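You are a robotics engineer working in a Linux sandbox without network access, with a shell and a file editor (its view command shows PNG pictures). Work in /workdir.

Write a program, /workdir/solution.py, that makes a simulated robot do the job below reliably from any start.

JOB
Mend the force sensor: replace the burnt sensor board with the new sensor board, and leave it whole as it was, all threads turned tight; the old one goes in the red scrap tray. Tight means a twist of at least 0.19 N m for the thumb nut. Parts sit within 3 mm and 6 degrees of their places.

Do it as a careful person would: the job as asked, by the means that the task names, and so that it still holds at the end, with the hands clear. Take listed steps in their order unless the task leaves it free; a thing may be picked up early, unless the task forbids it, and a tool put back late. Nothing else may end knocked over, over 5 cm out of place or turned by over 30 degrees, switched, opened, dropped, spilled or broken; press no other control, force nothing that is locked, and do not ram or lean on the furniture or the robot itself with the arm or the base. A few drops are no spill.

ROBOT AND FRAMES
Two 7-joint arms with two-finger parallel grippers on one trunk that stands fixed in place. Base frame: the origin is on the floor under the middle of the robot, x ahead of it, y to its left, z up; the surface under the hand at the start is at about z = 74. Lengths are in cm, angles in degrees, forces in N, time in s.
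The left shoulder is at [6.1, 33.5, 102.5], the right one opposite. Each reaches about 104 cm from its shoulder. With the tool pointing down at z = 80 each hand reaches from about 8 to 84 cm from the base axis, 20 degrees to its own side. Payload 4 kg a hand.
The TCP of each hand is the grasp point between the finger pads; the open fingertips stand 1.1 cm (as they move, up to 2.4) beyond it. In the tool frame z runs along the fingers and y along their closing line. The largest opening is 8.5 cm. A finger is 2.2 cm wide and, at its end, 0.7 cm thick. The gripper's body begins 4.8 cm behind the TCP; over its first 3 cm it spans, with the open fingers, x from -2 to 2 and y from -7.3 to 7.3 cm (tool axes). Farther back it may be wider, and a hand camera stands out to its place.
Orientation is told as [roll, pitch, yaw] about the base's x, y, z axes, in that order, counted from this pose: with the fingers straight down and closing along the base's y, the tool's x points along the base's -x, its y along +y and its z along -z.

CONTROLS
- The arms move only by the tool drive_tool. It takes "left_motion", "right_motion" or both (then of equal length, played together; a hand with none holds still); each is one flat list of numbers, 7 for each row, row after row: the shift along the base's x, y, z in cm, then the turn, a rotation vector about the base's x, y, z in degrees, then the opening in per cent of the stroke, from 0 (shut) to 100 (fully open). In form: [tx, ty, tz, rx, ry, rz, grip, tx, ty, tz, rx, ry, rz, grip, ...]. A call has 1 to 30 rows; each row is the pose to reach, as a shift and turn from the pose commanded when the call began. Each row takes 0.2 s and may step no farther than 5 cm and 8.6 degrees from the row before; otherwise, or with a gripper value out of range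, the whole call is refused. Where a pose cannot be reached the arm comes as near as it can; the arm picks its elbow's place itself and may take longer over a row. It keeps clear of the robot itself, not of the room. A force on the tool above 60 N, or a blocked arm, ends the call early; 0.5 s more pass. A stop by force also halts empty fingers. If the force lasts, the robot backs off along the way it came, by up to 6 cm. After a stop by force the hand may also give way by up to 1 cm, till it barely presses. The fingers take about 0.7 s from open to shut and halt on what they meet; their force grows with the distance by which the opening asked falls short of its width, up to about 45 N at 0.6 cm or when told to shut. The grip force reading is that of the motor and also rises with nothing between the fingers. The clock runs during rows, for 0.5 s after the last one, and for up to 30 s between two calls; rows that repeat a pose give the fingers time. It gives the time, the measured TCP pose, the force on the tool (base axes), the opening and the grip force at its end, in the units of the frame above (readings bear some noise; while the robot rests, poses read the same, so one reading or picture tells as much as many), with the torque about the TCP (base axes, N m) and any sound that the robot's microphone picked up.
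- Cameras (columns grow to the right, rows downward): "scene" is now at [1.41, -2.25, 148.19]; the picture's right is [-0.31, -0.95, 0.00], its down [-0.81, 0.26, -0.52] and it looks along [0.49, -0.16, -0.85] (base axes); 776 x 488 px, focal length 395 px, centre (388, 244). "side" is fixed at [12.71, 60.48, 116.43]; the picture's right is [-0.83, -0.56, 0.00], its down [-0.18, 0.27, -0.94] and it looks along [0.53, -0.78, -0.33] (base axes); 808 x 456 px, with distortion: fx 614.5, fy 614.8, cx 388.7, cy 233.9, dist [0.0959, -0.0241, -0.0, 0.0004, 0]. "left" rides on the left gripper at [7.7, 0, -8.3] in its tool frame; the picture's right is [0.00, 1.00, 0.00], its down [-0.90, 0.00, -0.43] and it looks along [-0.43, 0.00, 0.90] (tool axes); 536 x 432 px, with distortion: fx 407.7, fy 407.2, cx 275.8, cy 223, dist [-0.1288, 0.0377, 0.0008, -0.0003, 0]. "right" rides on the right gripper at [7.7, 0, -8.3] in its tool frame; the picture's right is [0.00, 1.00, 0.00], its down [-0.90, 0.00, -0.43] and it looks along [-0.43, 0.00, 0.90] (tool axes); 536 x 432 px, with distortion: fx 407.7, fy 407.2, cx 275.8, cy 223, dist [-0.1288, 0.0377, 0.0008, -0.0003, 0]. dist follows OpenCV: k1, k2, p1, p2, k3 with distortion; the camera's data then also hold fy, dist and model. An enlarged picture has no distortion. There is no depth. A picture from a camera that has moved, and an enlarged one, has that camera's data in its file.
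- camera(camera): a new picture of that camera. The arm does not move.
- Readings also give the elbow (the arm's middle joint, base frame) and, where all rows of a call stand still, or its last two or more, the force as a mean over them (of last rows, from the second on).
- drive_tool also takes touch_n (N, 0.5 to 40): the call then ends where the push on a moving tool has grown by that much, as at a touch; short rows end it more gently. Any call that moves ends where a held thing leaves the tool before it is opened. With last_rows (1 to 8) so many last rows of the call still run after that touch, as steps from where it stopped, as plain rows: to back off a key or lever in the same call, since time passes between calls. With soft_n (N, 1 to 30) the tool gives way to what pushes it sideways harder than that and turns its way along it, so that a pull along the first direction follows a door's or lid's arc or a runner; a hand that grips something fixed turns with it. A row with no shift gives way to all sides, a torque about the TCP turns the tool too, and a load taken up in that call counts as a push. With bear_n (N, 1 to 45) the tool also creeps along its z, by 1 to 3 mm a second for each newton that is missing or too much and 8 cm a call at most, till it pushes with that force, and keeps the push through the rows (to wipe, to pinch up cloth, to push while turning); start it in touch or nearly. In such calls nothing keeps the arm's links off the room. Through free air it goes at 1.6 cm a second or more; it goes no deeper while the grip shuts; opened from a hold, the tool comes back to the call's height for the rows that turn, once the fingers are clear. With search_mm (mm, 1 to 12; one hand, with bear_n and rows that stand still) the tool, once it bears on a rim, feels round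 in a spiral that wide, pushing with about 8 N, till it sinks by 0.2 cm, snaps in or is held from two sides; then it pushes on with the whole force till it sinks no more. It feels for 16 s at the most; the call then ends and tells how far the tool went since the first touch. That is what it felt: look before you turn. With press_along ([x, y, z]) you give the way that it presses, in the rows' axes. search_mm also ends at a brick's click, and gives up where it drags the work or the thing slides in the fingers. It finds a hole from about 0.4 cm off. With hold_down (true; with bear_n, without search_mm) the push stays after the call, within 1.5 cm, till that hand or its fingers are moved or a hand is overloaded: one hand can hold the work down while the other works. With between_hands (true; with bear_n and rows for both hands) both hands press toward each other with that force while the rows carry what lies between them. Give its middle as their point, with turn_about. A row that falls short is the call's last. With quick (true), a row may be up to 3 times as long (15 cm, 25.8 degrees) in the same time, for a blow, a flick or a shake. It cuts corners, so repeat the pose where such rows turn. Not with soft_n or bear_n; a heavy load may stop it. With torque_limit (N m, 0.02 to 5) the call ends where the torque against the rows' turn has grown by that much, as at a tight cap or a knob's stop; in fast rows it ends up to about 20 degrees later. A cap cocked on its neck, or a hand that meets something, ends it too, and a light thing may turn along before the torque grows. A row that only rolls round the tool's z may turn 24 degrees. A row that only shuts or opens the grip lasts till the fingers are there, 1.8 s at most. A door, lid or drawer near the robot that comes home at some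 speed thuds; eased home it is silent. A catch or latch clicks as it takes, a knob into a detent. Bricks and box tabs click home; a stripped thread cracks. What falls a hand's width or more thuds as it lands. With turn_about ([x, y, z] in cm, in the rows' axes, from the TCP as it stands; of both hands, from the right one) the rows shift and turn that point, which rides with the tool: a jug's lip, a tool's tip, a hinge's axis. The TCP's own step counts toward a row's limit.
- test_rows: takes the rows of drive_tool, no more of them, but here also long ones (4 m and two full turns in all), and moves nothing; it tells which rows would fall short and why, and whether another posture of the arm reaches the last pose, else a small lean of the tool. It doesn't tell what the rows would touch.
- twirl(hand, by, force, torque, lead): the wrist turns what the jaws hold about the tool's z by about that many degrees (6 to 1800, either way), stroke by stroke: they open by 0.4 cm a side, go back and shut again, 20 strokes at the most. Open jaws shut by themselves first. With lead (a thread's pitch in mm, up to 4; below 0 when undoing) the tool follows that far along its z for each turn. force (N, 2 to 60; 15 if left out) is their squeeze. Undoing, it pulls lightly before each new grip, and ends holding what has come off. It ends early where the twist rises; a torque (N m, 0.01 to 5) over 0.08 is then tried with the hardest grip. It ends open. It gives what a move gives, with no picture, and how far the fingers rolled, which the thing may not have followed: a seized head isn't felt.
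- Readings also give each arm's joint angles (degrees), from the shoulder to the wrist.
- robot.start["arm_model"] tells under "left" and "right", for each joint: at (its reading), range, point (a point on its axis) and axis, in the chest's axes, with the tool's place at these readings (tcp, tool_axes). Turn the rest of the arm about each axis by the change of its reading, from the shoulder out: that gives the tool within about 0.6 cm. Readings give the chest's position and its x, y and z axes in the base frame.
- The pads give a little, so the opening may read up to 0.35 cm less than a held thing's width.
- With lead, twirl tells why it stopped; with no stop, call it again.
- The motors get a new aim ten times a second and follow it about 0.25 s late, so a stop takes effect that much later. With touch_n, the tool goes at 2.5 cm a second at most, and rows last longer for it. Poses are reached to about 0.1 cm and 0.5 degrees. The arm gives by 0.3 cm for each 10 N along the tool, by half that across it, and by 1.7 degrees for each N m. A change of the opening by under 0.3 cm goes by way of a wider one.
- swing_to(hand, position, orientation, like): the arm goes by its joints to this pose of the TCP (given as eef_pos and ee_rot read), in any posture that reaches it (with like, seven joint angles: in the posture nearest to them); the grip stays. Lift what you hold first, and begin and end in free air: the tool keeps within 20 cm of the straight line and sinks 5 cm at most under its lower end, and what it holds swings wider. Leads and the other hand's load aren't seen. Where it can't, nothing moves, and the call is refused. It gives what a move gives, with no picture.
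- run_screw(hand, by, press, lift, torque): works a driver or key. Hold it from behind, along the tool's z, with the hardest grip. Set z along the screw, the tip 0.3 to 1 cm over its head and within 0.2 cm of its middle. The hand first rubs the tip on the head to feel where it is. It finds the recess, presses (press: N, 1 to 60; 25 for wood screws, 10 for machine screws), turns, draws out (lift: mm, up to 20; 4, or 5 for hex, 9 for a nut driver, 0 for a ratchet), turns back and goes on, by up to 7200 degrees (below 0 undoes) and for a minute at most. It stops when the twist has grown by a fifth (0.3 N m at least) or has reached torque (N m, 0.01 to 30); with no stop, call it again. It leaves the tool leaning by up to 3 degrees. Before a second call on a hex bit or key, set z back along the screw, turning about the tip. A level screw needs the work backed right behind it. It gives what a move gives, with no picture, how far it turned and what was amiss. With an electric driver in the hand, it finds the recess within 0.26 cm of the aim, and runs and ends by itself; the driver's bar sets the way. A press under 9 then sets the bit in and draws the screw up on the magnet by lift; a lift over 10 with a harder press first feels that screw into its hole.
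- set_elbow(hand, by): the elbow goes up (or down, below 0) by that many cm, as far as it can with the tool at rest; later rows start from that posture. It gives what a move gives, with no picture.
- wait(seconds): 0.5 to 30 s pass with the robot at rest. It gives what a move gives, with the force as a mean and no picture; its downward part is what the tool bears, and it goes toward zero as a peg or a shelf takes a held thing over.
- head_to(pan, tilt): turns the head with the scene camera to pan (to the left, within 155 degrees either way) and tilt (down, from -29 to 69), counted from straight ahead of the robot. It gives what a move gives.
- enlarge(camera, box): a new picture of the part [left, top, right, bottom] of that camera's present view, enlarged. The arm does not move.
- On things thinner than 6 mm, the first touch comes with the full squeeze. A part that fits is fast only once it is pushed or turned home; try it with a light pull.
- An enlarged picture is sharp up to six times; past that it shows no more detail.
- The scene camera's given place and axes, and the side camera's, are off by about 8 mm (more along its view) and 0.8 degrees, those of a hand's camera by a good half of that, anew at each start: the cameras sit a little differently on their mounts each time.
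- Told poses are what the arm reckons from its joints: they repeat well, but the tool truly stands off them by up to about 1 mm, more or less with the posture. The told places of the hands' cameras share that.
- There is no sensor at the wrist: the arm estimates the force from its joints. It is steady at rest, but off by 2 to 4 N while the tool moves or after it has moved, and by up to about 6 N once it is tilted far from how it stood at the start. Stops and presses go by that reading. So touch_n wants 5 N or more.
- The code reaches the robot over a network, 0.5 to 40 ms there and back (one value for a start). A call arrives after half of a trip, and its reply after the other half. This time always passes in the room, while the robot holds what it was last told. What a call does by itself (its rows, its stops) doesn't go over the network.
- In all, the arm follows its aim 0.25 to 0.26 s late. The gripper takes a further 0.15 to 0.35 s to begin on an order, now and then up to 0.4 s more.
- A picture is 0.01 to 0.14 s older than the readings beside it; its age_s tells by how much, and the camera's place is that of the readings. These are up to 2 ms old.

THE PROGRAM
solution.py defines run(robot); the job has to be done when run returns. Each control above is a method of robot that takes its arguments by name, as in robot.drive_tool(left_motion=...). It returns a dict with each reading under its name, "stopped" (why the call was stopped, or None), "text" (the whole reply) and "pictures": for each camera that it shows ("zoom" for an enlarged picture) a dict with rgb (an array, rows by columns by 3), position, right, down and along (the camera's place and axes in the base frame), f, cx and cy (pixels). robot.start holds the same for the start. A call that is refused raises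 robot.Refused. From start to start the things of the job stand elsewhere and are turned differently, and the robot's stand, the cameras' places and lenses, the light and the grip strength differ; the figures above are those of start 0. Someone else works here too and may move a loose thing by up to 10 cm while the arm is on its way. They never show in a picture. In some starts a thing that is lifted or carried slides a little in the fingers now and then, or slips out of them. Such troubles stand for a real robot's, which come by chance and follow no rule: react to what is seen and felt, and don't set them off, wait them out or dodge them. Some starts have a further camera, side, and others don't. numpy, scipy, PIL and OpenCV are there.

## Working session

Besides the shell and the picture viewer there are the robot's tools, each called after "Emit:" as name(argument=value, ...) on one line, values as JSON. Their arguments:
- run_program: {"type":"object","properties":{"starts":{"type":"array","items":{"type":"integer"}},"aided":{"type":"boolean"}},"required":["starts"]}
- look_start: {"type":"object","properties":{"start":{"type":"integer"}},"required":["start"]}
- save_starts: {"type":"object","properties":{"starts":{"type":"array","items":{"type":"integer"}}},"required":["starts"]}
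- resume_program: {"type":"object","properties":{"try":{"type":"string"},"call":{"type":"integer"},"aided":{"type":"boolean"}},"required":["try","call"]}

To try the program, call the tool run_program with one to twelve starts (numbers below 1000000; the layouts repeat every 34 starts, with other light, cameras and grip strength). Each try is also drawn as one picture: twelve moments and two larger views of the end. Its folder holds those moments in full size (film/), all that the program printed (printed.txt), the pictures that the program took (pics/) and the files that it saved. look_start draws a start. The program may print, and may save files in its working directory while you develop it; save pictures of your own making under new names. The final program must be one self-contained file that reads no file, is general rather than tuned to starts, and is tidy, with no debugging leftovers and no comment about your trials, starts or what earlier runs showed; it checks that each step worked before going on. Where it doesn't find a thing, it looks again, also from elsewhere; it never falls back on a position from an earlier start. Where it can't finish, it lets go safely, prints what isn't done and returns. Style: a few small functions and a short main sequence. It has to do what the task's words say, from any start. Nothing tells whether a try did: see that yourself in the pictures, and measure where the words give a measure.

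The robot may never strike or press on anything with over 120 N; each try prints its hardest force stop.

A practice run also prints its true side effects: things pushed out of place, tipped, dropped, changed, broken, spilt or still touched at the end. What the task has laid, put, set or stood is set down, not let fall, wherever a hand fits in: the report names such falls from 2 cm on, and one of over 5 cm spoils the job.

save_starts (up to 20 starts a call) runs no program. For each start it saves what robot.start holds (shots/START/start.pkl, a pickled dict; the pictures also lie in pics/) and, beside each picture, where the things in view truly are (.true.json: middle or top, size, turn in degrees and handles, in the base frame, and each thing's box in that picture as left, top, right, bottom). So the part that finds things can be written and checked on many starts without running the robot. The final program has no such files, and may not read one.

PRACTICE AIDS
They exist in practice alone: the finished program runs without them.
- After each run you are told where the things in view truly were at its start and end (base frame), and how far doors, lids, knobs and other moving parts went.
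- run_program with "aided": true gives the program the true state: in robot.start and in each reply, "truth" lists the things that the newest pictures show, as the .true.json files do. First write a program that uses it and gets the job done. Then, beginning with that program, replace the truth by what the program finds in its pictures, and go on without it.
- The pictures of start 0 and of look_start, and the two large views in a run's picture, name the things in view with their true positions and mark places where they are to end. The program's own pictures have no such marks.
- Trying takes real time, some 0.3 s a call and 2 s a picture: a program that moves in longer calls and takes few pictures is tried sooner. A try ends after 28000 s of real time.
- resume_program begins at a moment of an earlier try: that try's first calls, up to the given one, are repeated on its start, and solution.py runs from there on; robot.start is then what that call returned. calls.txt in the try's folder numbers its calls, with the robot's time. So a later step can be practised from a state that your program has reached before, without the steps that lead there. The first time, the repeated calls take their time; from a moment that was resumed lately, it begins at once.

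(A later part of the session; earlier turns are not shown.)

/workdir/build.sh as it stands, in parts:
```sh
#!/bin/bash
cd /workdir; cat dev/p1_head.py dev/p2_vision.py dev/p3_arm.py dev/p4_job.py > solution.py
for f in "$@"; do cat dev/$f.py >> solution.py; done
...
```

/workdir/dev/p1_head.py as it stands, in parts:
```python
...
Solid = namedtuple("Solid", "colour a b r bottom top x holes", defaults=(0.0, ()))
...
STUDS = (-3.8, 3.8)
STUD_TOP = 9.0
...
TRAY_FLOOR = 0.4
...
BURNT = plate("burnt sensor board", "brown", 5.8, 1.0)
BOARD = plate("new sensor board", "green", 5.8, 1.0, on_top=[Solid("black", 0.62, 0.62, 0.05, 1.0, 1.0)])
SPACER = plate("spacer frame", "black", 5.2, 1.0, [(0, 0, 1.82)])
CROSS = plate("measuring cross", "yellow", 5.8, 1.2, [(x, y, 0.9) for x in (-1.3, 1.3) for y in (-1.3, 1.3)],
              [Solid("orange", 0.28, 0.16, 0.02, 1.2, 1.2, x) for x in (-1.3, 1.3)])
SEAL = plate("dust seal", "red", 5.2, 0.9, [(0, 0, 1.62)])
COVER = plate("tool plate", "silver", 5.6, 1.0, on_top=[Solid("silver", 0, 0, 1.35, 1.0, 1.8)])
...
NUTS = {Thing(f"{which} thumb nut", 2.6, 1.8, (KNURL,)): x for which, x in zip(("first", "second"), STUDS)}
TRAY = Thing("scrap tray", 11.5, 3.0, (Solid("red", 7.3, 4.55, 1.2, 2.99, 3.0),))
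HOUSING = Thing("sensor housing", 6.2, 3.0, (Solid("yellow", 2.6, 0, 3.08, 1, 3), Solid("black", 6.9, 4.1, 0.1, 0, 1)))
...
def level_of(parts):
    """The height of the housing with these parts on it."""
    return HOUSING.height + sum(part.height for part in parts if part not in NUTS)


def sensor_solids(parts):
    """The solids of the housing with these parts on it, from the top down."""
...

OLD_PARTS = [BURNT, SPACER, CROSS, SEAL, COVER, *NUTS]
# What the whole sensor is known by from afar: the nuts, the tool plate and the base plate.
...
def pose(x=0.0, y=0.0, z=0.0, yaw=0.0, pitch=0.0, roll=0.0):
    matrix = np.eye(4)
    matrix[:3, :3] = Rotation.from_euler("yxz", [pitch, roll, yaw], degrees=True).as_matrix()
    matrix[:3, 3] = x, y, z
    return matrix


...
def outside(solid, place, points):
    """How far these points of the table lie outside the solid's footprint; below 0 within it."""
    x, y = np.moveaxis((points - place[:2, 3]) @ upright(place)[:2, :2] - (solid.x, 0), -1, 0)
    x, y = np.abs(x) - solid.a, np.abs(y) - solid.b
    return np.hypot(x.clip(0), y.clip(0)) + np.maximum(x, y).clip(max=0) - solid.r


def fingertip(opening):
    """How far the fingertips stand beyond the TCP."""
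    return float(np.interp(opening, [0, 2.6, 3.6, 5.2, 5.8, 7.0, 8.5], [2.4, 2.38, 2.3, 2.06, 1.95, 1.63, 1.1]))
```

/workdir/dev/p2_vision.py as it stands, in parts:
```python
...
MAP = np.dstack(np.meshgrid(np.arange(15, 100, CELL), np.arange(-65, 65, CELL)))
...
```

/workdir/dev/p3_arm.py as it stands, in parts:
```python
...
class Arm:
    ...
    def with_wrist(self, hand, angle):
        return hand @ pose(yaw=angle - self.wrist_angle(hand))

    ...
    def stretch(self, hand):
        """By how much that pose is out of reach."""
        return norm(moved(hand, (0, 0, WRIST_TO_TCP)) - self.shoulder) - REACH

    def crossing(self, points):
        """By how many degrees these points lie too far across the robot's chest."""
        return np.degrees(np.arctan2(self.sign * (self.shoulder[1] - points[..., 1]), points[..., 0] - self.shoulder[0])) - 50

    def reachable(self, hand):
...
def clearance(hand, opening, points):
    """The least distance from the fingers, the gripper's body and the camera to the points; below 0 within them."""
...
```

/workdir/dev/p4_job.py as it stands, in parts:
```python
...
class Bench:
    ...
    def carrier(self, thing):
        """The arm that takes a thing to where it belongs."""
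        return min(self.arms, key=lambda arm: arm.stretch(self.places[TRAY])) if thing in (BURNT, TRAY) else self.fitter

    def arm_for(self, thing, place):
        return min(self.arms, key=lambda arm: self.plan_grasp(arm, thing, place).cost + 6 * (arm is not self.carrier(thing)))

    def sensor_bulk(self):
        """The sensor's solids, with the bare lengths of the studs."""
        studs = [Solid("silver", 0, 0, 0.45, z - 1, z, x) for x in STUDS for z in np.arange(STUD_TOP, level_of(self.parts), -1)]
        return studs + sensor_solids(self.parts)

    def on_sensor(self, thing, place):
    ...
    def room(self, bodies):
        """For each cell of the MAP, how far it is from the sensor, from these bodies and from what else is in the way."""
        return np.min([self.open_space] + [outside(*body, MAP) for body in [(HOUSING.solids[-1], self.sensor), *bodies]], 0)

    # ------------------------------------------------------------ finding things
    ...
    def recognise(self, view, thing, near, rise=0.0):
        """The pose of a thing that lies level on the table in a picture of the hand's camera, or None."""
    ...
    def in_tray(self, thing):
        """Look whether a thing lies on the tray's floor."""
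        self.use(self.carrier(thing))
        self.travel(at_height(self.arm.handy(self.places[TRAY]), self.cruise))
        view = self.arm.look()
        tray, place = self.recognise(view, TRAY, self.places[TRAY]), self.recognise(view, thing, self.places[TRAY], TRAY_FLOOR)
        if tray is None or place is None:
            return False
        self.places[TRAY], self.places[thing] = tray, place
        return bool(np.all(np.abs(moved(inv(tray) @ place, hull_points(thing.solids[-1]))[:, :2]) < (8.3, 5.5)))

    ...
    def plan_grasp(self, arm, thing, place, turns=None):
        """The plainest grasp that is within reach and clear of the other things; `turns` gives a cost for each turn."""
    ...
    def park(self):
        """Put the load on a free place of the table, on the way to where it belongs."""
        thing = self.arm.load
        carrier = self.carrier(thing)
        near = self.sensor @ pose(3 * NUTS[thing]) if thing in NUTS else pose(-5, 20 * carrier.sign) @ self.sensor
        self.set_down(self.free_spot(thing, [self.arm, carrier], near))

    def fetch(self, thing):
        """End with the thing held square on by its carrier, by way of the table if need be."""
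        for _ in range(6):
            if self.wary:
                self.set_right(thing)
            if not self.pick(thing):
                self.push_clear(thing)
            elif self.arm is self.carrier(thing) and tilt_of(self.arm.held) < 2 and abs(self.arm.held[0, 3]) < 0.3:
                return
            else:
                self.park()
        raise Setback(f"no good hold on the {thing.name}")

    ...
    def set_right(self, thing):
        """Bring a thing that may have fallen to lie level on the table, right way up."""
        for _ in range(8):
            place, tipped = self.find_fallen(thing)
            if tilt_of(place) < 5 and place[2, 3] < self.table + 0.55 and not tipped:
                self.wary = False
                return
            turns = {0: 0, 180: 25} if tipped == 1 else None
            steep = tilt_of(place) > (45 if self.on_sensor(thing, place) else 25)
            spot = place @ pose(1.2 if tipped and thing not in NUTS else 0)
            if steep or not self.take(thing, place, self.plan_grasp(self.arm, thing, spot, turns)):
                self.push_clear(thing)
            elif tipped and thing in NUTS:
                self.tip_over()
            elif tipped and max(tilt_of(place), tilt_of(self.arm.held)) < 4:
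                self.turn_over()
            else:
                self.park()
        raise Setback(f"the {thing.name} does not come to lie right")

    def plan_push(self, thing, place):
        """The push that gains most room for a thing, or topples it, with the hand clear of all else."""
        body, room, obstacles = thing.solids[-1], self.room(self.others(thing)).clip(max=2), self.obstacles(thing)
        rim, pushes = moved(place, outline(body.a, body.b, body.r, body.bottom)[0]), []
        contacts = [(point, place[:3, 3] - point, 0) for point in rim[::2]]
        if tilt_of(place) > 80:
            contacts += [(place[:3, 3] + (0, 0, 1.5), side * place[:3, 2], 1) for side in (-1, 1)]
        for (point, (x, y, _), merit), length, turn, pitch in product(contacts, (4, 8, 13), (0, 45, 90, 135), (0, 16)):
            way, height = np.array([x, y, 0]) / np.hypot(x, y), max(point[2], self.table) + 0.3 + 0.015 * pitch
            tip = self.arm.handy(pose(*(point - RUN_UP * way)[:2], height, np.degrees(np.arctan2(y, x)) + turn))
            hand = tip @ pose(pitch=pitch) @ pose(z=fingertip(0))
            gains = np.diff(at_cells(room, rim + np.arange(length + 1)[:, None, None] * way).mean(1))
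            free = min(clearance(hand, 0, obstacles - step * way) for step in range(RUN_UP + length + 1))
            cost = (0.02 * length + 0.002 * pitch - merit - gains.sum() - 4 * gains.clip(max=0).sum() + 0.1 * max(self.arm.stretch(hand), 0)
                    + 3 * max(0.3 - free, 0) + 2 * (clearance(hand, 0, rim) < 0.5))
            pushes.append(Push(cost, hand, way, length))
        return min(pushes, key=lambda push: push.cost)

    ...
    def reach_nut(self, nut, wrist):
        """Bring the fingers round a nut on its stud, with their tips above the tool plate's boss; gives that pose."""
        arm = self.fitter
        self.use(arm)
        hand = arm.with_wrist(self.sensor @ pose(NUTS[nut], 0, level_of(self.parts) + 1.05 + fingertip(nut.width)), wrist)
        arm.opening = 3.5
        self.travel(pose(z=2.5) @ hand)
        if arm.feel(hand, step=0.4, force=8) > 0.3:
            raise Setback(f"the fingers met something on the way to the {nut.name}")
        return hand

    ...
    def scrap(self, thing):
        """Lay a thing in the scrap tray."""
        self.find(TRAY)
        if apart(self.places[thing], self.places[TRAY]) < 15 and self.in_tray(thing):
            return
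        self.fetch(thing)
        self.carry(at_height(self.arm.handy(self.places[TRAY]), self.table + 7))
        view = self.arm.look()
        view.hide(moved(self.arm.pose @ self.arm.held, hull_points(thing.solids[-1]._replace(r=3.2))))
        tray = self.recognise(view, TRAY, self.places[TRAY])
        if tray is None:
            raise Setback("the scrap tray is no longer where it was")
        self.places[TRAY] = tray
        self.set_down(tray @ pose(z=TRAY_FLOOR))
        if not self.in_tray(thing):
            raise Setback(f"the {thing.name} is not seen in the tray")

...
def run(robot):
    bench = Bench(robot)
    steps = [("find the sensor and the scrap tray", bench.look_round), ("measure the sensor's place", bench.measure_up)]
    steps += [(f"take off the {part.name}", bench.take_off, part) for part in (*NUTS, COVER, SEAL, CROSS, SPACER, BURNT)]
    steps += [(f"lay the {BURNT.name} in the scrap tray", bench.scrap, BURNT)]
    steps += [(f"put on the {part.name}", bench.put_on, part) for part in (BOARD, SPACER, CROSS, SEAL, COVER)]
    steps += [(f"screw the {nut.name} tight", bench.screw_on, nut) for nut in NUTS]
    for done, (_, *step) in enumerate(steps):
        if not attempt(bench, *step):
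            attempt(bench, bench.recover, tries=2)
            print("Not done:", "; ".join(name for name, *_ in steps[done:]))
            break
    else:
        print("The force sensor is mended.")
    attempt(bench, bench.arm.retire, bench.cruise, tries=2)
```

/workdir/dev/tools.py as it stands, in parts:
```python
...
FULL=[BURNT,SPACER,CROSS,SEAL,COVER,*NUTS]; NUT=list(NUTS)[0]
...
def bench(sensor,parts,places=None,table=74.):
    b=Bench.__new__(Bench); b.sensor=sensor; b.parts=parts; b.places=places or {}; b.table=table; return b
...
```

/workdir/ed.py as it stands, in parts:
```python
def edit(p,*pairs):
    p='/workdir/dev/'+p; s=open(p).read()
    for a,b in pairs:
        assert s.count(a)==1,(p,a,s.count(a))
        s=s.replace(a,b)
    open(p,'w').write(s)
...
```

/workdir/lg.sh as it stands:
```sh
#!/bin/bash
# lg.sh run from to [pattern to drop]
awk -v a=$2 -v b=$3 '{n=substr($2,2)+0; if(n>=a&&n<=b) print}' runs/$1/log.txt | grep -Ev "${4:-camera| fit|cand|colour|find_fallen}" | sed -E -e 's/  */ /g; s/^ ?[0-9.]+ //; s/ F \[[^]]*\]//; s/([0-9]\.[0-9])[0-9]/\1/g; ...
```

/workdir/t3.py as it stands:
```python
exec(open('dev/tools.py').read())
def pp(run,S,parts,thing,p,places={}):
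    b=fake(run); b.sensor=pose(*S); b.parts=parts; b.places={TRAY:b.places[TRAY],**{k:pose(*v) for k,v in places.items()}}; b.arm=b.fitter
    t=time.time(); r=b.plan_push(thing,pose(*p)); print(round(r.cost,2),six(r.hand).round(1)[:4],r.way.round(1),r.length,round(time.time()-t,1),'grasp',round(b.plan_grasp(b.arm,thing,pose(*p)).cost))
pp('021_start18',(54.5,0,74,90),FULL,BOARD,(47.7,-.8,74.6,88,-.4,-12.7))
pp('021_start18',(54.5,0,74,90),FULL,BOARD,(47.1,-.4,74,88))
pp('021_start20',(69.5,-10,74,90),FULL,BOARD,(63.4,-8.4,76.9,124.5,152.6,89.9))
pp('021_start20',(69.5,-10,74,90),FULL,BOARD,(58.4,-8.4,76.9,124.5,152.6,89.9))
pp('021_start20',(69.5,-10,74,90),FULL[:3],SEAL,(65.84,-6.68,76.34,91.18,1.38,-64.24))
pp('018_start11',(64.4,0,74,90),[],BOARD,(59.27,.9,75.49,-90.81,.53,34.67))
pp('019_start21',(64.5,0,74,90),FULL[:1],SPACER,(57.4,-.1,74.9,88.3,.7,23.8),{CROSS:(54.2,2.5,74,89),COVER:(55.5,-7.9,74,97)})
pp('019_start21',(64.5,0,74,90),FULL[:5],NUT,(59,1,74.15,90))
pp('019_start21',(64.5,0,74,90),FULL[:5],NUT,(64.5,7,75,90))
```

```bash
cd /workdir && cat > /tmp/e.py <<'EOF'
from ed import *
edit('p4_job.py',
("""            cost = (0.02 * length + 0.002 * pitch - merit - gains.sum() - 4 * gains.clip(max=0).sum() + 0.1 * max(self.arm.stretch(hand), 0)
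                    + 3 * max(0.3 - free, 0) + 2 * (clearance(hand, 0, rim) < 0.5))
""","""            stretch = sum(max(self.arm.stretch(p), 0) for p in (hand, pose(*(place[:3, 3] + length * way + (0, 0, 5)))))
            cost = (0.02 * length + 0.002 * pitch + 0.1 * stretch - merit - gains.sum() - 4 * gains.clip(max=0).sum()
                    + 3 * max(0.3 - free, 0) + 2 * (clearance(hand, 0, rim) < 0.5))
"""),
("""        for _ in range(6):
            if self.wary:
                self.set_right(thing)""","""        for _ in range(8):
            if self.wary:
                self.set_right(thing)"""),
("""        return min(self.arms, key=lambda arm: self.plan_grasp(arm, thing, place).cost + 6 * (arm is not self.carrier(thing)))
""","""        carrier = self.carrier(thing)
        return min(self.arms, key=lambda arm: self.plan_grasp(arm, thing, place).cost + 6 * (arm is not carrier))
"""),
("""        studs = [Solid("silver", 0, 0, 0.45, z - 1, z, x) for x in STUDS for z in np.arange(STUD_TOP, level_of(self.parts), -1)]
        return studs + sensor_solids(self.parts)
""","""        bare = product(STUDS, np.arange(STUD_TOP, level_of(self.parts), -1))
        return [Solid("silver", 0, 0, 0.45, z - 1, z, x) for x, z in bare] + sensor_solids(self.parts)
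"""),
('''        """For each cell of the MAP, how far it is from the sensor, from these bodies and from what else is in the way."""
        return np.min([self.open_space] + [outside(*body, MAP) for body in [(HOUSING.solids[-1], self.sensor), *bodies]], 0)
''','''        """For each cell of the MAP, the distance to the sensor, to these bodies and to what else is in the way."""
        bodies = [(HOUSING.solids[-1], self.sensor), *bodies]
        return np.min([self.open_space] + [outside(solid, place, MAP) for solid, place in bodies], 0)
'''),
("""        tray, place = self.recognise(view, TRAY, self.places[TRAY]), self.recognise(view, thing, self.places[TRAY], TRAY_FLOOR)
""","""        tray = self.recognise(view, TRAY, self.places[TRAY])
        place = self.recognise(view, thing, self.places[TRAY], TRAY_FLOOR)
"""),
('''        """Bring the fingers round a nut on its stud, with their tips above the tool plate's boss; gives that pose."""
''','''        """Bring the fingers round a nut on its stud, their tips above the tool plate's boss; gives that pose."""
'''),
("""        hand = arm.with_wrist(self.sensor @ pose(NUTS[nut], 0, level_of(self.parts) + 1.05 + fingertip(nut.width)), wrist)
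""","""        height = level_of(self.parts) + 1.05 + fingertip(nut.width)
        hand = arm.with_wrist(self.sensor @ pose(NUTS[nut], 0, height), wrist)
"""),
("""    steps = [("find the sensor and the scrap tray", bench.look_round), ("measure the sensor's place", bench.measure_up)]
    steps += [(f"take off the {part.name}", bench.take_off, part) for part in (*NUTS, COVER, SEAL, CROSS, SPACER, BURNT)]
    steps += [(f"lay the {BURNT.name} in the scrap tray", bench.scrap, BURNT)]
    steps += [(f"put on the {part.name}", bench.put_on, part) for part in (BOARD, SPACER, CROSS, SEAL, COVER)]
""","""    steps = [("find the sensor and the scrap tray", bench.look_round), ("measure the sensor's place", bench.measure_up)]
    steps += [(f"take off the {part.name}", bench.take_off, part) for part in (*NUTS, *STACK[::-1], BURNT)]
    steps += [(f"lay the {BURNT.name} in the scrap tray", bench.scrap, BURNT)]
    steps += [(f"put on the {part.name}", bench.put_on, part) for part in (BOARD, *STACK)]
"""))
edit('p1_head.py',("OLD_PARTS = [BURNT, SPACER, CROSS, SEAL, COVER, *NUTS]","STACK = [SPACER, CROSS, SEAL, COVER]\nOLD_PARTS = [BURNT, *STACK, *NUTS]"))
edit('p3_arm.py',("""        return np.degrees(np.arctan2(self.sign * (self.shoulder[1] - points[..., 1]), points[..., 0] - self.shoulder[0])) - 50
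""","""        ahead, inward = points[..., 0] - self.shoulder[0], self.sign * (self.shoulder[1] - points[..., 1])
        return np.degrees(np.arctan2(inward, ahead)) - 50
"""))
EOF
PYTHONPATH=. python3 /tmp/e.py && ./build.sh && cat >> t3.py <<'EOF'
pp('021_start20',(69.5,-10,74,90),FULL,BOARD,(77.2,-10,74,90))
pp('021_start20',(69.5,-10,74,90),FULL,BOARD,(82,-10,74,90))
pp('021_start20',(69.5,-10,74,90),FULL,BOARD,(80,-22,74,90))
EOF
python3 t3.py; ./build.sh log
```

```text
1300 solution.py
-0.67 [  51.7   -6.8   78.  -141.3] [-0.6  0.8  0. ] 4 2.3 grasp 40
-0.35 [  48.4   -8.6   76.8 -166.2] [-0.2  1.   0. ] 8 2.4 grasp 40
-0.13 [  64.4  -16.6   78.4 -172.9] [-0.1  1.   0. ] 4 2.4 grasp 0
-0.92 [  61.4   -8.    81.1 -172.9] [-1.  -0.1  0. ] 4 2.4 grasp 0
-0.96 [ 67.    0.1  81.2 164.8] [-0.3 -1.   0. ] 13 2.0 grasp 7
-1.4 [64.6  0.4 79.8 85. ] [-1.   0.1  0. ] 4 1.9 grasp 0
-1.94 [ 56.   -8.1  78.  169.8] [0.2 1.  0. ] 13 1.9 grasp 43
-0.52 [ 58.3  -3.2  77.4 180. ] [0. 1. 0.] 13 0.8 grasp 2
0.84 [  68.7    6.3   78.1 -100. ] [-1.   0.2  0. ] 8 0.9 grasp 6
0.19 [ 74.9 -18.   76.7 164.2] [0.3 1.  0. ] 4 2.3 grasp 46
0.59 [  84.1   -2.5   76.8 -154. ] [-0.3 -0.9  0. ] 13 2.2 grasp 73
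0.11 [  84.9  -19.3   76.8 -151.6] [-0.9 -0.5  0. ] 4 2.3 grasp 11
1354 solution.py
```

Emit:
run_program(starts=[27,28,29,30,31,32,33,34])

```text
start 27: the program ran to its end; ended at 283 s after 130 calls; force stops 0; side effects: none; picture: runs/025_start27/film.png
truly, at the start (base frame, cm): new sensor board middle [61.9, -14.7, 74.5], turned -62.0 degrees; spacer frame middle [54.5, 0.0, 78.5], turned -90.0 degrees; measuring cross middle [54.5, 0.0, 79.6], turned -90.0 degrees; dust seal middle [54.5, 0.0, 80.6], turned -90.0 degrees; tool plate middle [54.5, 0.0, 82.0], turned -90.0 degrees; thumb nut middle [54.5, 3.8, 83.0], turned -90.0 degrees; thumb nut middle [54.5, -3.8, 83.0], turned -90.0 degrees; burnt sensor board middle [54.5, 0.0, 77.5], turned -90.0 degrees; red scrap tray top [66.0, 30.0, 74.4], turned -90.0 degrees; tennis ball middle [56.7, -36.7, 77.7], turned -103.0 degrees; red scrap tray middle [66.0, 30.0, 75.5], turned -90.0 degrees; sensor housing middle [54.5, 0.0, 78.5], turned -90.0 degrees; white dish middle [56.7, -36.7, 75.2], turned -103.0 degrees
truly, at the end (base frame, cm): new sensor board middle [61.9, -14.7, 74.5], turned -62.0 degrees; spacer frame middle [54.5, 0.0, 78.5], turned -90.0 degrees; measuring cross middle [54.5, 0.0, 79.6], turned -90.0 degrees; dust seal middle [54.5, 0.0, 80.6], turned -90.0 degrees; tool plate middle [54.5, 0.0, 82.0], turned -90.0 degrees; thumb nut middle [54.5, 3.8, 83.0], turned -90.0 degrees; thumb nut middle [54.5, -3.8, 83.0], turned -90.0 degrees; burnt sensor board middle [54.5, 0.0, 77.5], turned -90.0 degrees; red scrap tray top [66.0, 30.0, 74.4], turned -90.0 degrees; tennis ball middle [56.7, -36.7, 77.7], turned -103.0 degrees; white dish middle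 [56.7, -36.7, 75.2], turned -103.0 degrees; red scrap tray middle [66.0, 30.0, 75.5], turned -90.0 degrees
81s #37 Setback: the fingers missed a thumb nut
102s #47 Setback: the fingers missed a thumb nut
123s #57 Setback: the fingers missed a thumb nut
146s #67 Setback: the fingers missed a thumb nut
168s #77 Setback: the fingers missed a thumb nut
190s #87 Setback: the fingers missed a thumb nut
212s #97 Setback: the fingers missed a thumb nut
233s #107 Setback: the fingers missed a thumb nut
254s #117 Setback: the fingers missed a thumb nut
275s #127 Setback: the fingers missed a thumb nut
283s #130 Not done: take off the first thumb nut; take off the second thumb nut; take off the tool plate; take off the dust seal; 
real 379

start 28: the program ran to its end; ended at 1005 s after 481 calls; force stops 0; side effects: none; picture: runs/025_start28/film.png
truly, at the start (base frame, cm): new sensor board middle [53.5, -21.3, 74.5], turned -42.0 degrees; spacer frame middle [59.5, -5.0, 78.5], turned -90.0 degrees; measuring cross middle [59.5, -5.0, 79.6], turned -90.0 degrees; dust seal middle [59.5, -5.0, 80.6], turned -90.0 degrees; tool plate middle [59.5, -5.0, 82.0], turned -90.0 degrees; thumb nut middle [59.5, -1.2, 83.0], turned -90.0 degrees; thumb nut middle [59.5, -8.8, 83.0], turned -90.0 degrees; burnt sensor board middle [59.5, -5.0, 77.5], turned -90.0 degrees; red scrap tray top [71.0, 25.0, 74.4], turned -90.0 degrees; red scrap tray middle [71.0, 25.0, 75.5], turned -90.0 degrees; sensor housing middle [59.5, -5.0, 78.5], turned -90.0 degrees
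truly, at the end (base frame, cm): new sensor board middle [59.6, -5.1, 77.5], turned -91.0 degrees; spacer frame middle [59.6, -5.1, 78.5], turned -91.0 degrees; measuring cross middle [59.5, -5.1, 79.6], turned -91.0 degrees; dust seal middle [59.5, -5.1, 80.6], turned -91.0 degrees; tool plate middle [59.5, -5.1, 82.0], turned -91.0 degrees; thumb nut middle [59.6, -1.3, 83.0], turned 78.0 degrees; thumb nut middle [59.5, -8.9, 83.0], turned 95.0 degrees; burnt sensor board middle [70.9, 25.0, 74.9], turned -90.0 degrees; red scrap tray top [71.0, 25.0, 74.4], turned -90.0 degrees; tennis ball middle [72.0, -39.0, 77.7], turned -115.0 degrees
484s #224 Setback: the scrap tray is no longer where it was
996s #479 The force sensor is mended.
real 2341

start 29: the program ran to its end; ended at 925 s after 443 calls; force stops 0; side effects: none; picture: runs/025_start29/film.png
truly, at the start (base frame, cm): new sensor board middle [54.1, -22.4, 74.5], turned -106.0 degrees; spacer frame middle [59.5, -10.0, 78.5], turned -90.0 degrees; measuring cross middle [59.5, -10.0, 79.6], turned -90.0 degrees; dust seal middle [59.5, -10.0, 80.6], turned -90.0 degrees; tool plate middle [59.5, -10.0, 82.0], turned -90.0 degrees; thumb nut middle [59.5, -6.2, 83.0], turned -90.0 degrees; thumb nut middle [59.5, -13.8, 83.0], turned -90.0 degrees; burnt sensor board middle [59.5, -10.0, 77.5], turned -90.0 degrees; red scrap tray top [71.0, 20.0, 74.4], turned -90.0 degrees; sensor housing middle [59.5, -10.0, 78.5], turned -90.0 degrees; tennis ball middle [66.3, -44.6, 77.7], turned -54.0 degrees; white dish middle [66.3, -44.6, 75.2], turned -54.0 degrees; red scrap tray middle [71.0, 20.0, 75.5], turned -90.0 degrees
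truly, at the end (base frame, cm): new sensor board middle [59.4, -10.1, 77.5], turned -89.0 degrees; spacer frame middle [59.4, -10.1, 78.5], turned -89.0 degrees; measuring cross middle [59.4, -10.1, 79.6], turned 91.0 degrees; dust seal middle [59.4, -10.0, 80.6], turned -89.0 degrees; tool plate middle [59.4, -10.1, 82.0], turned -89.0 degrees; thumb nut middle [59.4, -6.3, 83.0], turned 76.0 degrees; thumb nut middle [59.5, -13.9, 83.0], turned 121.0 degrees; burnt sensor board middle [71.1, 20.1, 74.9], turned -90.0 degrees; red scrap tray top [71.0, 20.0, 74.4], turned -90.0 degrees; tennis ball middle [66.3, -44.6, 77.7], turned -54.0 degrees; white dish middle [66.3, -44.6, 75.2], turned -54.0 degrees
917s #441 The force sensor is mended.
real 2112

start 30: the program ran to its end; ended at 1201 s after 600 calls; force stops 1, the hardest at 60 N; side effects: none; picture: runs/025_start30/film.png
truly, at the start (base frame, cm): new sensor board middle [65.7, -11.0, 74.5], turned 167.0 degrees; spacer frame middle [59.5, 5.0, 78.5], turned -90.0 degrees; measuring cross middle [59.5, 5.0, 79.6], turned -90.0 degrees; dust seal middle [59.5, 5.0, 80.6], turned -90.0 degrees; tool plate middle [59.5, 5.0, 82.0], turned -90.0 degrees; thumb nut middle [59.5, 8.8, 83.0], turned -90.0 degrees; thumb nut middle [59.5, 1.2, 83.0], turned -90.0 degrees; burnt sensor board middle [59.5, 5.0, 77.5], turned -90.0 degrees; red scrap tray top [71.0, 35.0, 74.4], turned -90.0 degrees; tennis ball middle [63.2, -23.7, 77.7], turned -100.0 degrees; white dish middle [63.2, -23.7, 75.2], turned -100.0 degrees; sensor housing middle [59.5, 5.0, 78.5], turned -90.0 degrees
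truly, at the end (base frame, cm): new sensor board middle [59.6, 5.1, 77.5], turned 90.0 degrees; spacer frame middle [59.6, 5.0, 78.5], turned -90.0 degrees; measuring cross middle [59.6, 5.0, 79.6], turned -90.0 degrees; dust seal middle [59.6, 5.0, 80.6], turned -90.0 degrees; tool plate middle [59.6, 5.0, 82.0], turned -90.0 degrees; thumb nut middle [59.6, 8.9, 83.0], turned -164.0 degrees; thumb nut middle [59.6, 1.3, 83.0], turned -150.0 degrees; burnt sensor board middle [71.0, 35.1, 74.9], turned -90.0 degrees; red scrap tray top [71.0, 35.0, 74.4], turned -90.0 degrees; tennis ball middle [63.2, -23.7, 77.7], turned -100.0 degrees; white dish middle [63.2, -23.7, 75.2], turned -100.0 degrees
426s #195 Setback: the spacer frame slipped out of the fingers
460s #214 Setback: the burnt sensor board slipped out of the fingers
489s #232 Setback: the burnt sensor board slipped out of the fingers
522s #255 Setback: the burnt sensor board slipped out of the fingers
593s #299 Setback: the burnt sensor board slipped out of the fingers
685s #355 Setback: the new sensor board slipped out of the fingers
721s #374 Setback: the fingers missed the new sensor board
1193s #598 The force sensor is mended.
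real 2480

start 31: the program ran to its end; ended at 1042 s after 488 calls; force stops 0; side effects: none; picture: runs/025_start31/film.png
truly, at the start (base frame, cm): new sensor board middle [57.3, -12.6, 74.5], turned -54.0 degrees; spacer frame middle [64.5, 5.0, 78.5], turned -90.0 degrees; measuring cross middle [64.5, 5.0, 79.6], turned -90.0 degrees; dust seal middle [64.5, 5.0, 80.6], turned -90.0 degrees; tool plate middle [64.5, 5.0, 82.0], turned -90.0 degrees; thumb nut middle [64.5, 8.8, 83.0], turned -90.0 degrees; thumb nut middle [64.5, 1.2, 83.0], turned -90.0 degrees; burnt sensor board middle [64.5, 5.0, 77.5], turned -90.0 degrees; red scrap tray top [76.0, 35.0, 74.4], turned -90.0 degrees; sensor housing middle [64.5, 5.0, 78.5], turned -90.0 degrees; red scrap tray middle [76.0, 35.0, 75.5], turned -90.0 degrees
truly, at the end (base frame, cm): new sensor board middle [64.3, 5.0, 77.5], turned -92.0 degrees; spacer frame middle [64.3, 5.0, 78.5], turned -92.0 degrees; measuring cross middle [64.4, 5.0, 79.6], turned -92.0 degrees; dust seal middle [64.4, 5.0, 80.6], turned -92.0 degrees; tool plate middle [64.3, 5.0, 82.0], turned -92.0 degrees; thumb nut middle [64.5, 8.8, 83.0], turned 154.0 degrees; thumb nut middle [64.2, 1.2, 83.0], turned -68.0 degrees; burnt sensor board middle [76.2, 35.4, 74.9], turned 89.0 degrees; red scrap tray top [76.0, 35.0, 74.4], turned -90.0 degrees
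484s #227 Setback: the burnt sensor board is not seen in the tray
664s #343 Setback: the first thumb nut has shifted in the fingers
1034s #486 The force sensor is mended.
real 2528

start 32: the program ran to its end; ended at 932 s after 447 calls; force stops 0; side effects: none; picture: runs/025_start32/film.png
truly, at the start (base frame, cm): new sensor board middle [59.8, -27.3, 74.5], turned 173.0 degrees; spacer frame middle [59.5, -10.0, 78.5], turned -90.0 degrees; measuring cross middle [59.5, -10.0, 79.6], turned -90.0 degrees; dust seal middle [59.5, -10.0, 80.6], turned -90.0 degrees; tool plate middle [59.5, -10.0, 82.0], turned -90.0 degrees; thumb nut middle [59.5, -6.2, 83.0], turned -90.0 degrees; thumb nut middle [59.5, -13.8, 83.0], turned -90.0 degrees; burnt sensor board middle [59.5, -10.0, 77.5], turned -90.0 degrees; red scrap tray top [71.0, 20.0, 74.4], turned -90.0 degrees; red scrap tray middle [71.0, 20.0, 75.5], turned -90.0 degrees; sensor housing middle [59.5, -10.0, 78.5], turned -90.0 degrees; leaflet middle [81.0, -12.2, 87.3], turned -86.0 degrees
truly, at the end (base frame, cm): new sensor board middle [59.5, -9.9, 77.5], turned -90.0 degrees; spacer frame middle [59.6, -9.9, 78.5], turned -90.0 degrees; measuring cross middle [59.6, -9.9, 79.6], turned 90.0 degrees; dust seal middle [59.6, -9.9, 80.6], turned -90.0 degrees; tool plate middle [59.5, -9.9, 82.0], turned -90.0 degrees; thumb nut middle [59.5, -6.2, 83.0], turned 68.0 degrees; thumb nut middle [59.5, -13.8, 83.0], turned 115.0 degrees; burnt sensor board middle [71.2, 19.9, 74.9], turned -90.0 degrees; red scrap tray top [71.0, 20.0, 74.4], turned -90.0 degrees; tennis ball middle [70.0, -43.3, 77.7], turned -51.0 degrees; white dish middle [70.0, -43.3, 75.2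], turned -51.0 degrees
922s #445 The force sensor is mended.
real 2095

start 33: the program ran to its end; ended at 980 s after 454 calls; force stops 0; side effects: none; picture: runs/025_start33/film.png
truly, at the start (base frame, cm): new sensor board middle [60.9, -29.7, 74.5], turned 90.0 degrees; spacer frame middle [64.5, 0.0, 78.5], turned -90.0 degrees; measuring cross middle [64.5, 0.0, 79.6], turned -90.0 degrees; dust seal middle [64.5, 0.0, 80.6], turned -90.0 degrees; tool plate middle [64.5, 0.0, 82.0], turned -90.0 degrees; thumb nut middle [64.5, 3.8, 83.0], turned -90.0 degrees; thumb nut middle [64.5, -3.8, 83.0], turned -90.0 degrees; burnt sensor board middle [64.5, 0.0, 77.5], turned -90.0 degrees; red scrap tray top [76.0, 30.0, 74.4], turned -90.0 degrees; tennis ball middle [76.5, -21.7, 77.7], turned -97.0 degrees; sensor housing middle [64.5, 0.0, 78.5], turned -90.0 degrees; white dish middle [76.5, -21.7, 75.2], turned -97.0 degrees; red scrap tray middle [76.0, 30.0, 75.5], turned -90.0 degrees
truly, at the end (base frame, cm): new sensor board middle [64.6, 0.0, 77.5], turned 90.0 degrees; spacer frame middle [64.6, 0.0, 78.5], turned -90.0 degrees; measuring cross middle [64.6, 0.0, 79.6], turned -90.0 degrees; dust seal middle [64.6, 0.0, 80.6], turned -90.0 degrees; tool plate middle [64.6, 0.0, 82.0], turned -90.0 degrees; thumb nut middle [64.6, 3.8, 83.0], turned -154.0 degrees; thumb nut middle [64.6, -3.8, 83.0], turned -177.0 degrees; burnt sensor board middle [76.2, 30.1, 74.9], turned -90.0 degrees; red scrap tray top [76.0, 30.0, 74.4], turned -90.0 degrees
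974s #452 The force sensor is mended.
real 2240

start 34: the program ran to its end; ended at 1005 s after 495 calls; force stops 0; side effects: none; picture: runs/025_start34/film.png
truly, at the start (base frame, cm): new sensor board middle [56.5, -20.3, 74.5], turned 108.0 degrees; spacer frame middle [64.5, -15.0, 78.5], turned -90.0 degrees; measuring cross middle [64.5, -15.0, 79.6], turned -90.0 degrees; dust seal middle [64.5, -15.0, 80.6], turned -90.0 degrees; tool plate middle [64.5, -15.0, 82.0], turned -90.0 degrees; thumb nut middle [64.5, -11.2, 83.0], turned -90.0 degrees; thumb nut middle [64.5, -18.8, 83.0], turned -90.0 degrees; burnt sensor board middle [64.5, -15.0, 77.5], turned -90.0 degrees; red scrap tray top [76.0, 15.0, 74.4], turned -90.0 degrees; tennis ball middle [69.4, -50.8, 77.7], turned -82.0 degrees; white dish middle [69.4, -50.8, 75.2], turned -82.0 degrees; sensor housing middle [64.5, -15.0, 78.5], turned -90.0 degrees; red scrap tray middle [76.0, 15.0, 75.5], turned -90.0 degrees
truly, at the end (base frame, cm): new sensor board middle [64.4, -15.0, 77.5], turned 90.0 degrees; spacer frame middle [64.4, -15.0, 78.5], turned -90.0 degrees; measuring cross middle [64.4, -15.0, 79.6], turned -90.0 degrees; dust seal middle [64.4, -15.0, 80.6], turned -90.0 degrees; tool plate middle [64.4, -15.0, 82.0], turned -90.0 degrees; thumb nut middle [64.4, -11.2, 83.0], turned 73.0 degrees; thumb nut middle [64.4, -18.8, 83.0], turned 101.0 degrees; burnt sensor board middle [75.9, 15.1, 74.9], turned -90.0 degrees; red scrap tray top [76.0, 15.0, 74.4], turned -90.0 degrees; tennis ball middle [69.4, -50.8, 77.7], turned -82.0 degrees; white dish middle [69.4, -50.8, 75.2], turned -82.0 degrees
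440s #204 Setback: the burnt sensor board slipped out of the fingers
996s #493 The force sensor is mended.
real 2337
```

```bash
cd /workdir && W=190 ./lg.sh 025_start27 0 50 "camera|cand|colour| fit"
```

```text
#0 >> look_round 
#1 drive r 11 [35.9 -46.0 102.0] [0.2 0.2 -90.0] w 8.5 0.1 j [-44 106 108]
#2 swing r 0 {'position': [36.0 -46.0 102.0] 'orientation': [0 0 -90] 'like': [-24 5 0 107 0 69 114]} [36.0 -45.9 101.9] [-0.3 0.1 -89.8] w 8.5 0.1 j [-4 106 113]
#3 drive l 11 [35.9 46.0 102.0] [0.0 0.2 90.0] w 8.5 0.1 j [-13 106 113]
#4 head_to {'pan': 0 'tilt': 54}
#5 >> measure_up 
#6 drive r 16 [46.5 -0.6 78.5] [0.6 -0.2 -89.8] w 2.9 0.0 j [-13 90 40]
#7 drive r 28 {'touch_n': 6} [46.6 -0.6 78.4] [0.9 -0.2 -89.7] w 2.9 0.1 j [-13 91 40] TOUCH
#8 drive r 28 {'touch_n': 6} [46.6 -0.6 78.5] [0.9 -0.1 -89.8] w 2.9 0.1 j [-13 91 40] TOUCH
#8 feel_table -> None 76.12
#9 drive r 15 [36.1 -46.1 101.9] [-0.7 0.0 -90.7] w 3.0 0.0 j [-3 106 112]
#10 drive l 13 [57.0 -0.8 95.4] [0.1 -0.1 89.9] w 8.5 0.1 j [-21 53 48]
#12 drive l 21 [54.2 -2.4 90.5] [0.0 0.4 -98.5] w 8.5 0.1 j [18 64 -110]
#14 drive l 10 [55.4 -1.5 94.3] [0.0 0.2 -179.2] w 8.5 0.0 j [-1 58 -36]
#16 drive l 11 [50.8 -0.5 90.4] [-0.1 0.2 91.2] w 8.5 0.0 j [-22 73 41]
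#18 drive l 2 [57.8 -0.4 90.4] [0.0 0.1 91.2] w 8.5 0.0 j [-21 58 47]
#19 calibrate left [ssss] [54.4 -1.5 76.1 91.2 0. 0. ] -> [54.5 0.0 76.1 89.8 0. 0. ] [-0.4 1.3 -1.7 -0.4 0.1 -0.1]
#20 drive l 14 [35.9 45.9 102.0] [0.0 0.1 90.0] w 8.5 0.1 j [-15 106 112]
#21 drive r 13 [54.5 0.1 95.4] [-0.1 -0.1 -90.0] w 8.5 0.1 j [-16 61 49]
#23 drive r 21 [54.2 1.9 90.4] [0.1 -0.2 99.5] w 8.5 0.1 j [25 65 -104]
#25 drive r 10 [55.3 1.0 94.4] [0.0 0.1 180.0] w 8.5 0.0 j [6 59 -32]
#27 drive r 11 [57.9 -0.0 90.4] [0.1 0.1 -90.4] w 8.5 0.0 j [-14 58 51]
#29 drive r 2 [50.7 0.0 90.4] [0.3 0.1 -90.6] w 8.5 0.0 j [-15 75 45]
#30 calibrate right [ssss] [ 54.3 1.0 76.1 -90.5 0. 0. ] -> [ 54.3 -0.0 76.1 -90.2 0. 0. ] [ 0.1 0.8 -0.8 0.0 0.1 -0.2]
#30 >> take_off first nut
#31 drive r 2 [54.3 2.7 90.5] [-0.1 0.1 -90.2] w 8.5 0.1 j [-15 62 47]
#32 track_sensor [burnt bspacer framecrossdust seal] -> True [ 54.3 -0.0 76.1 -90.2 0. 0. ]
#32 sensor_shows [burnt bspacer framecrossdust seal] -> True 
#32 >> unscrew first nut
#33 drive r 22 [54.3 3.7 90.2] [-0.3 -0.1 92.1] w 3.4 0.0 j [27 62 -112]
#34 drive r 7 {'touch_n': 8} [54.3 3.7 87.6] [-0.2 -0.1 92.4] w 3.4 0.1 j [27 65 -112]
#35 drive r 1 [54.3 3.6 87.7] [0.1 -0.1 73.8] w 3.4 0.1 j [41 64 -123]
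#36 drive r 2 [54.3 3.7 87.7] [0.1 0.0 74.0] w 3.4 0.2 j [41 64 -123]
#37 drive r 1 [54.3 3.7 87.7] [0.1 0.0 74.0] w 0.0 27.3 j [41 64 -123]
#37 !! Setback: the fingers missed a nut
#37 >> recover 
#38 wait {'seconds': 1}
#39 drive r 2 [54.3 3.7 90.5] [0.0 -0.1 74.0] w 0.0 27.8 j [41 62 -124]
#40 drive r 24 [36.0 -46.0 102.0] [0.0 0.2 -90.2] w 0.0 27.8 j [2 107 114]
#40 >> take_off first nut
#41 drive r 14 [54.4 2.7 90.3] [0.0 -0.2 -90.3] w 0.0 27.4 j [-12 62 48]
#42 track_sensor [burnt bspacer framecrossdust seal] -> True [ 54.4 -0.0 76.1 -89.1 0. 0. ]
#42 sensor_shows [burnt bspacer framecrossdust seal] -> True 
#42 >> unscrew first nut
#43 drive r 22 [54.3 3.7 90.1] [-0.3 0.0 92.1] w 3.4 0.1 j [30 62 -111]
#44 drive r 7 {'touch_n': 8} [54.3 3.7 87.6] [-0.2 0.0 92.2] w 3.4 0.1 j [29 65 -110]
#45 drive r 1 [54.3 3.6 87.7] [0.1 -0.1 72.6] w 3.4 0.1 j [44 64 -123]
#46 drive r 2 [54.3 3.7 87.6] [0.2 -0.1 72.8] w 3.4 0.0 j [43 64 -123]
#47 drive r 1 [54.3 3.7 87.6] [0.2 0.0 72.8] w 0.0 28.0 j [43 64 -123]
#47 !! Setback: the fingers missed a nut
#47 >> recover 
#48 wait {'seconds': 1}
#49 drive r 2 [54.3 3.6 90.4] [0.2 0.0 72.8] w 0.0 28.4 j [44 62 -124]
#50 drive r 24 [36.0 -45.9 101.9] [0.0 0.5 -90.2] w 0.0 28.1 j [4 107 114]
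#50 >> take_off first nut
```

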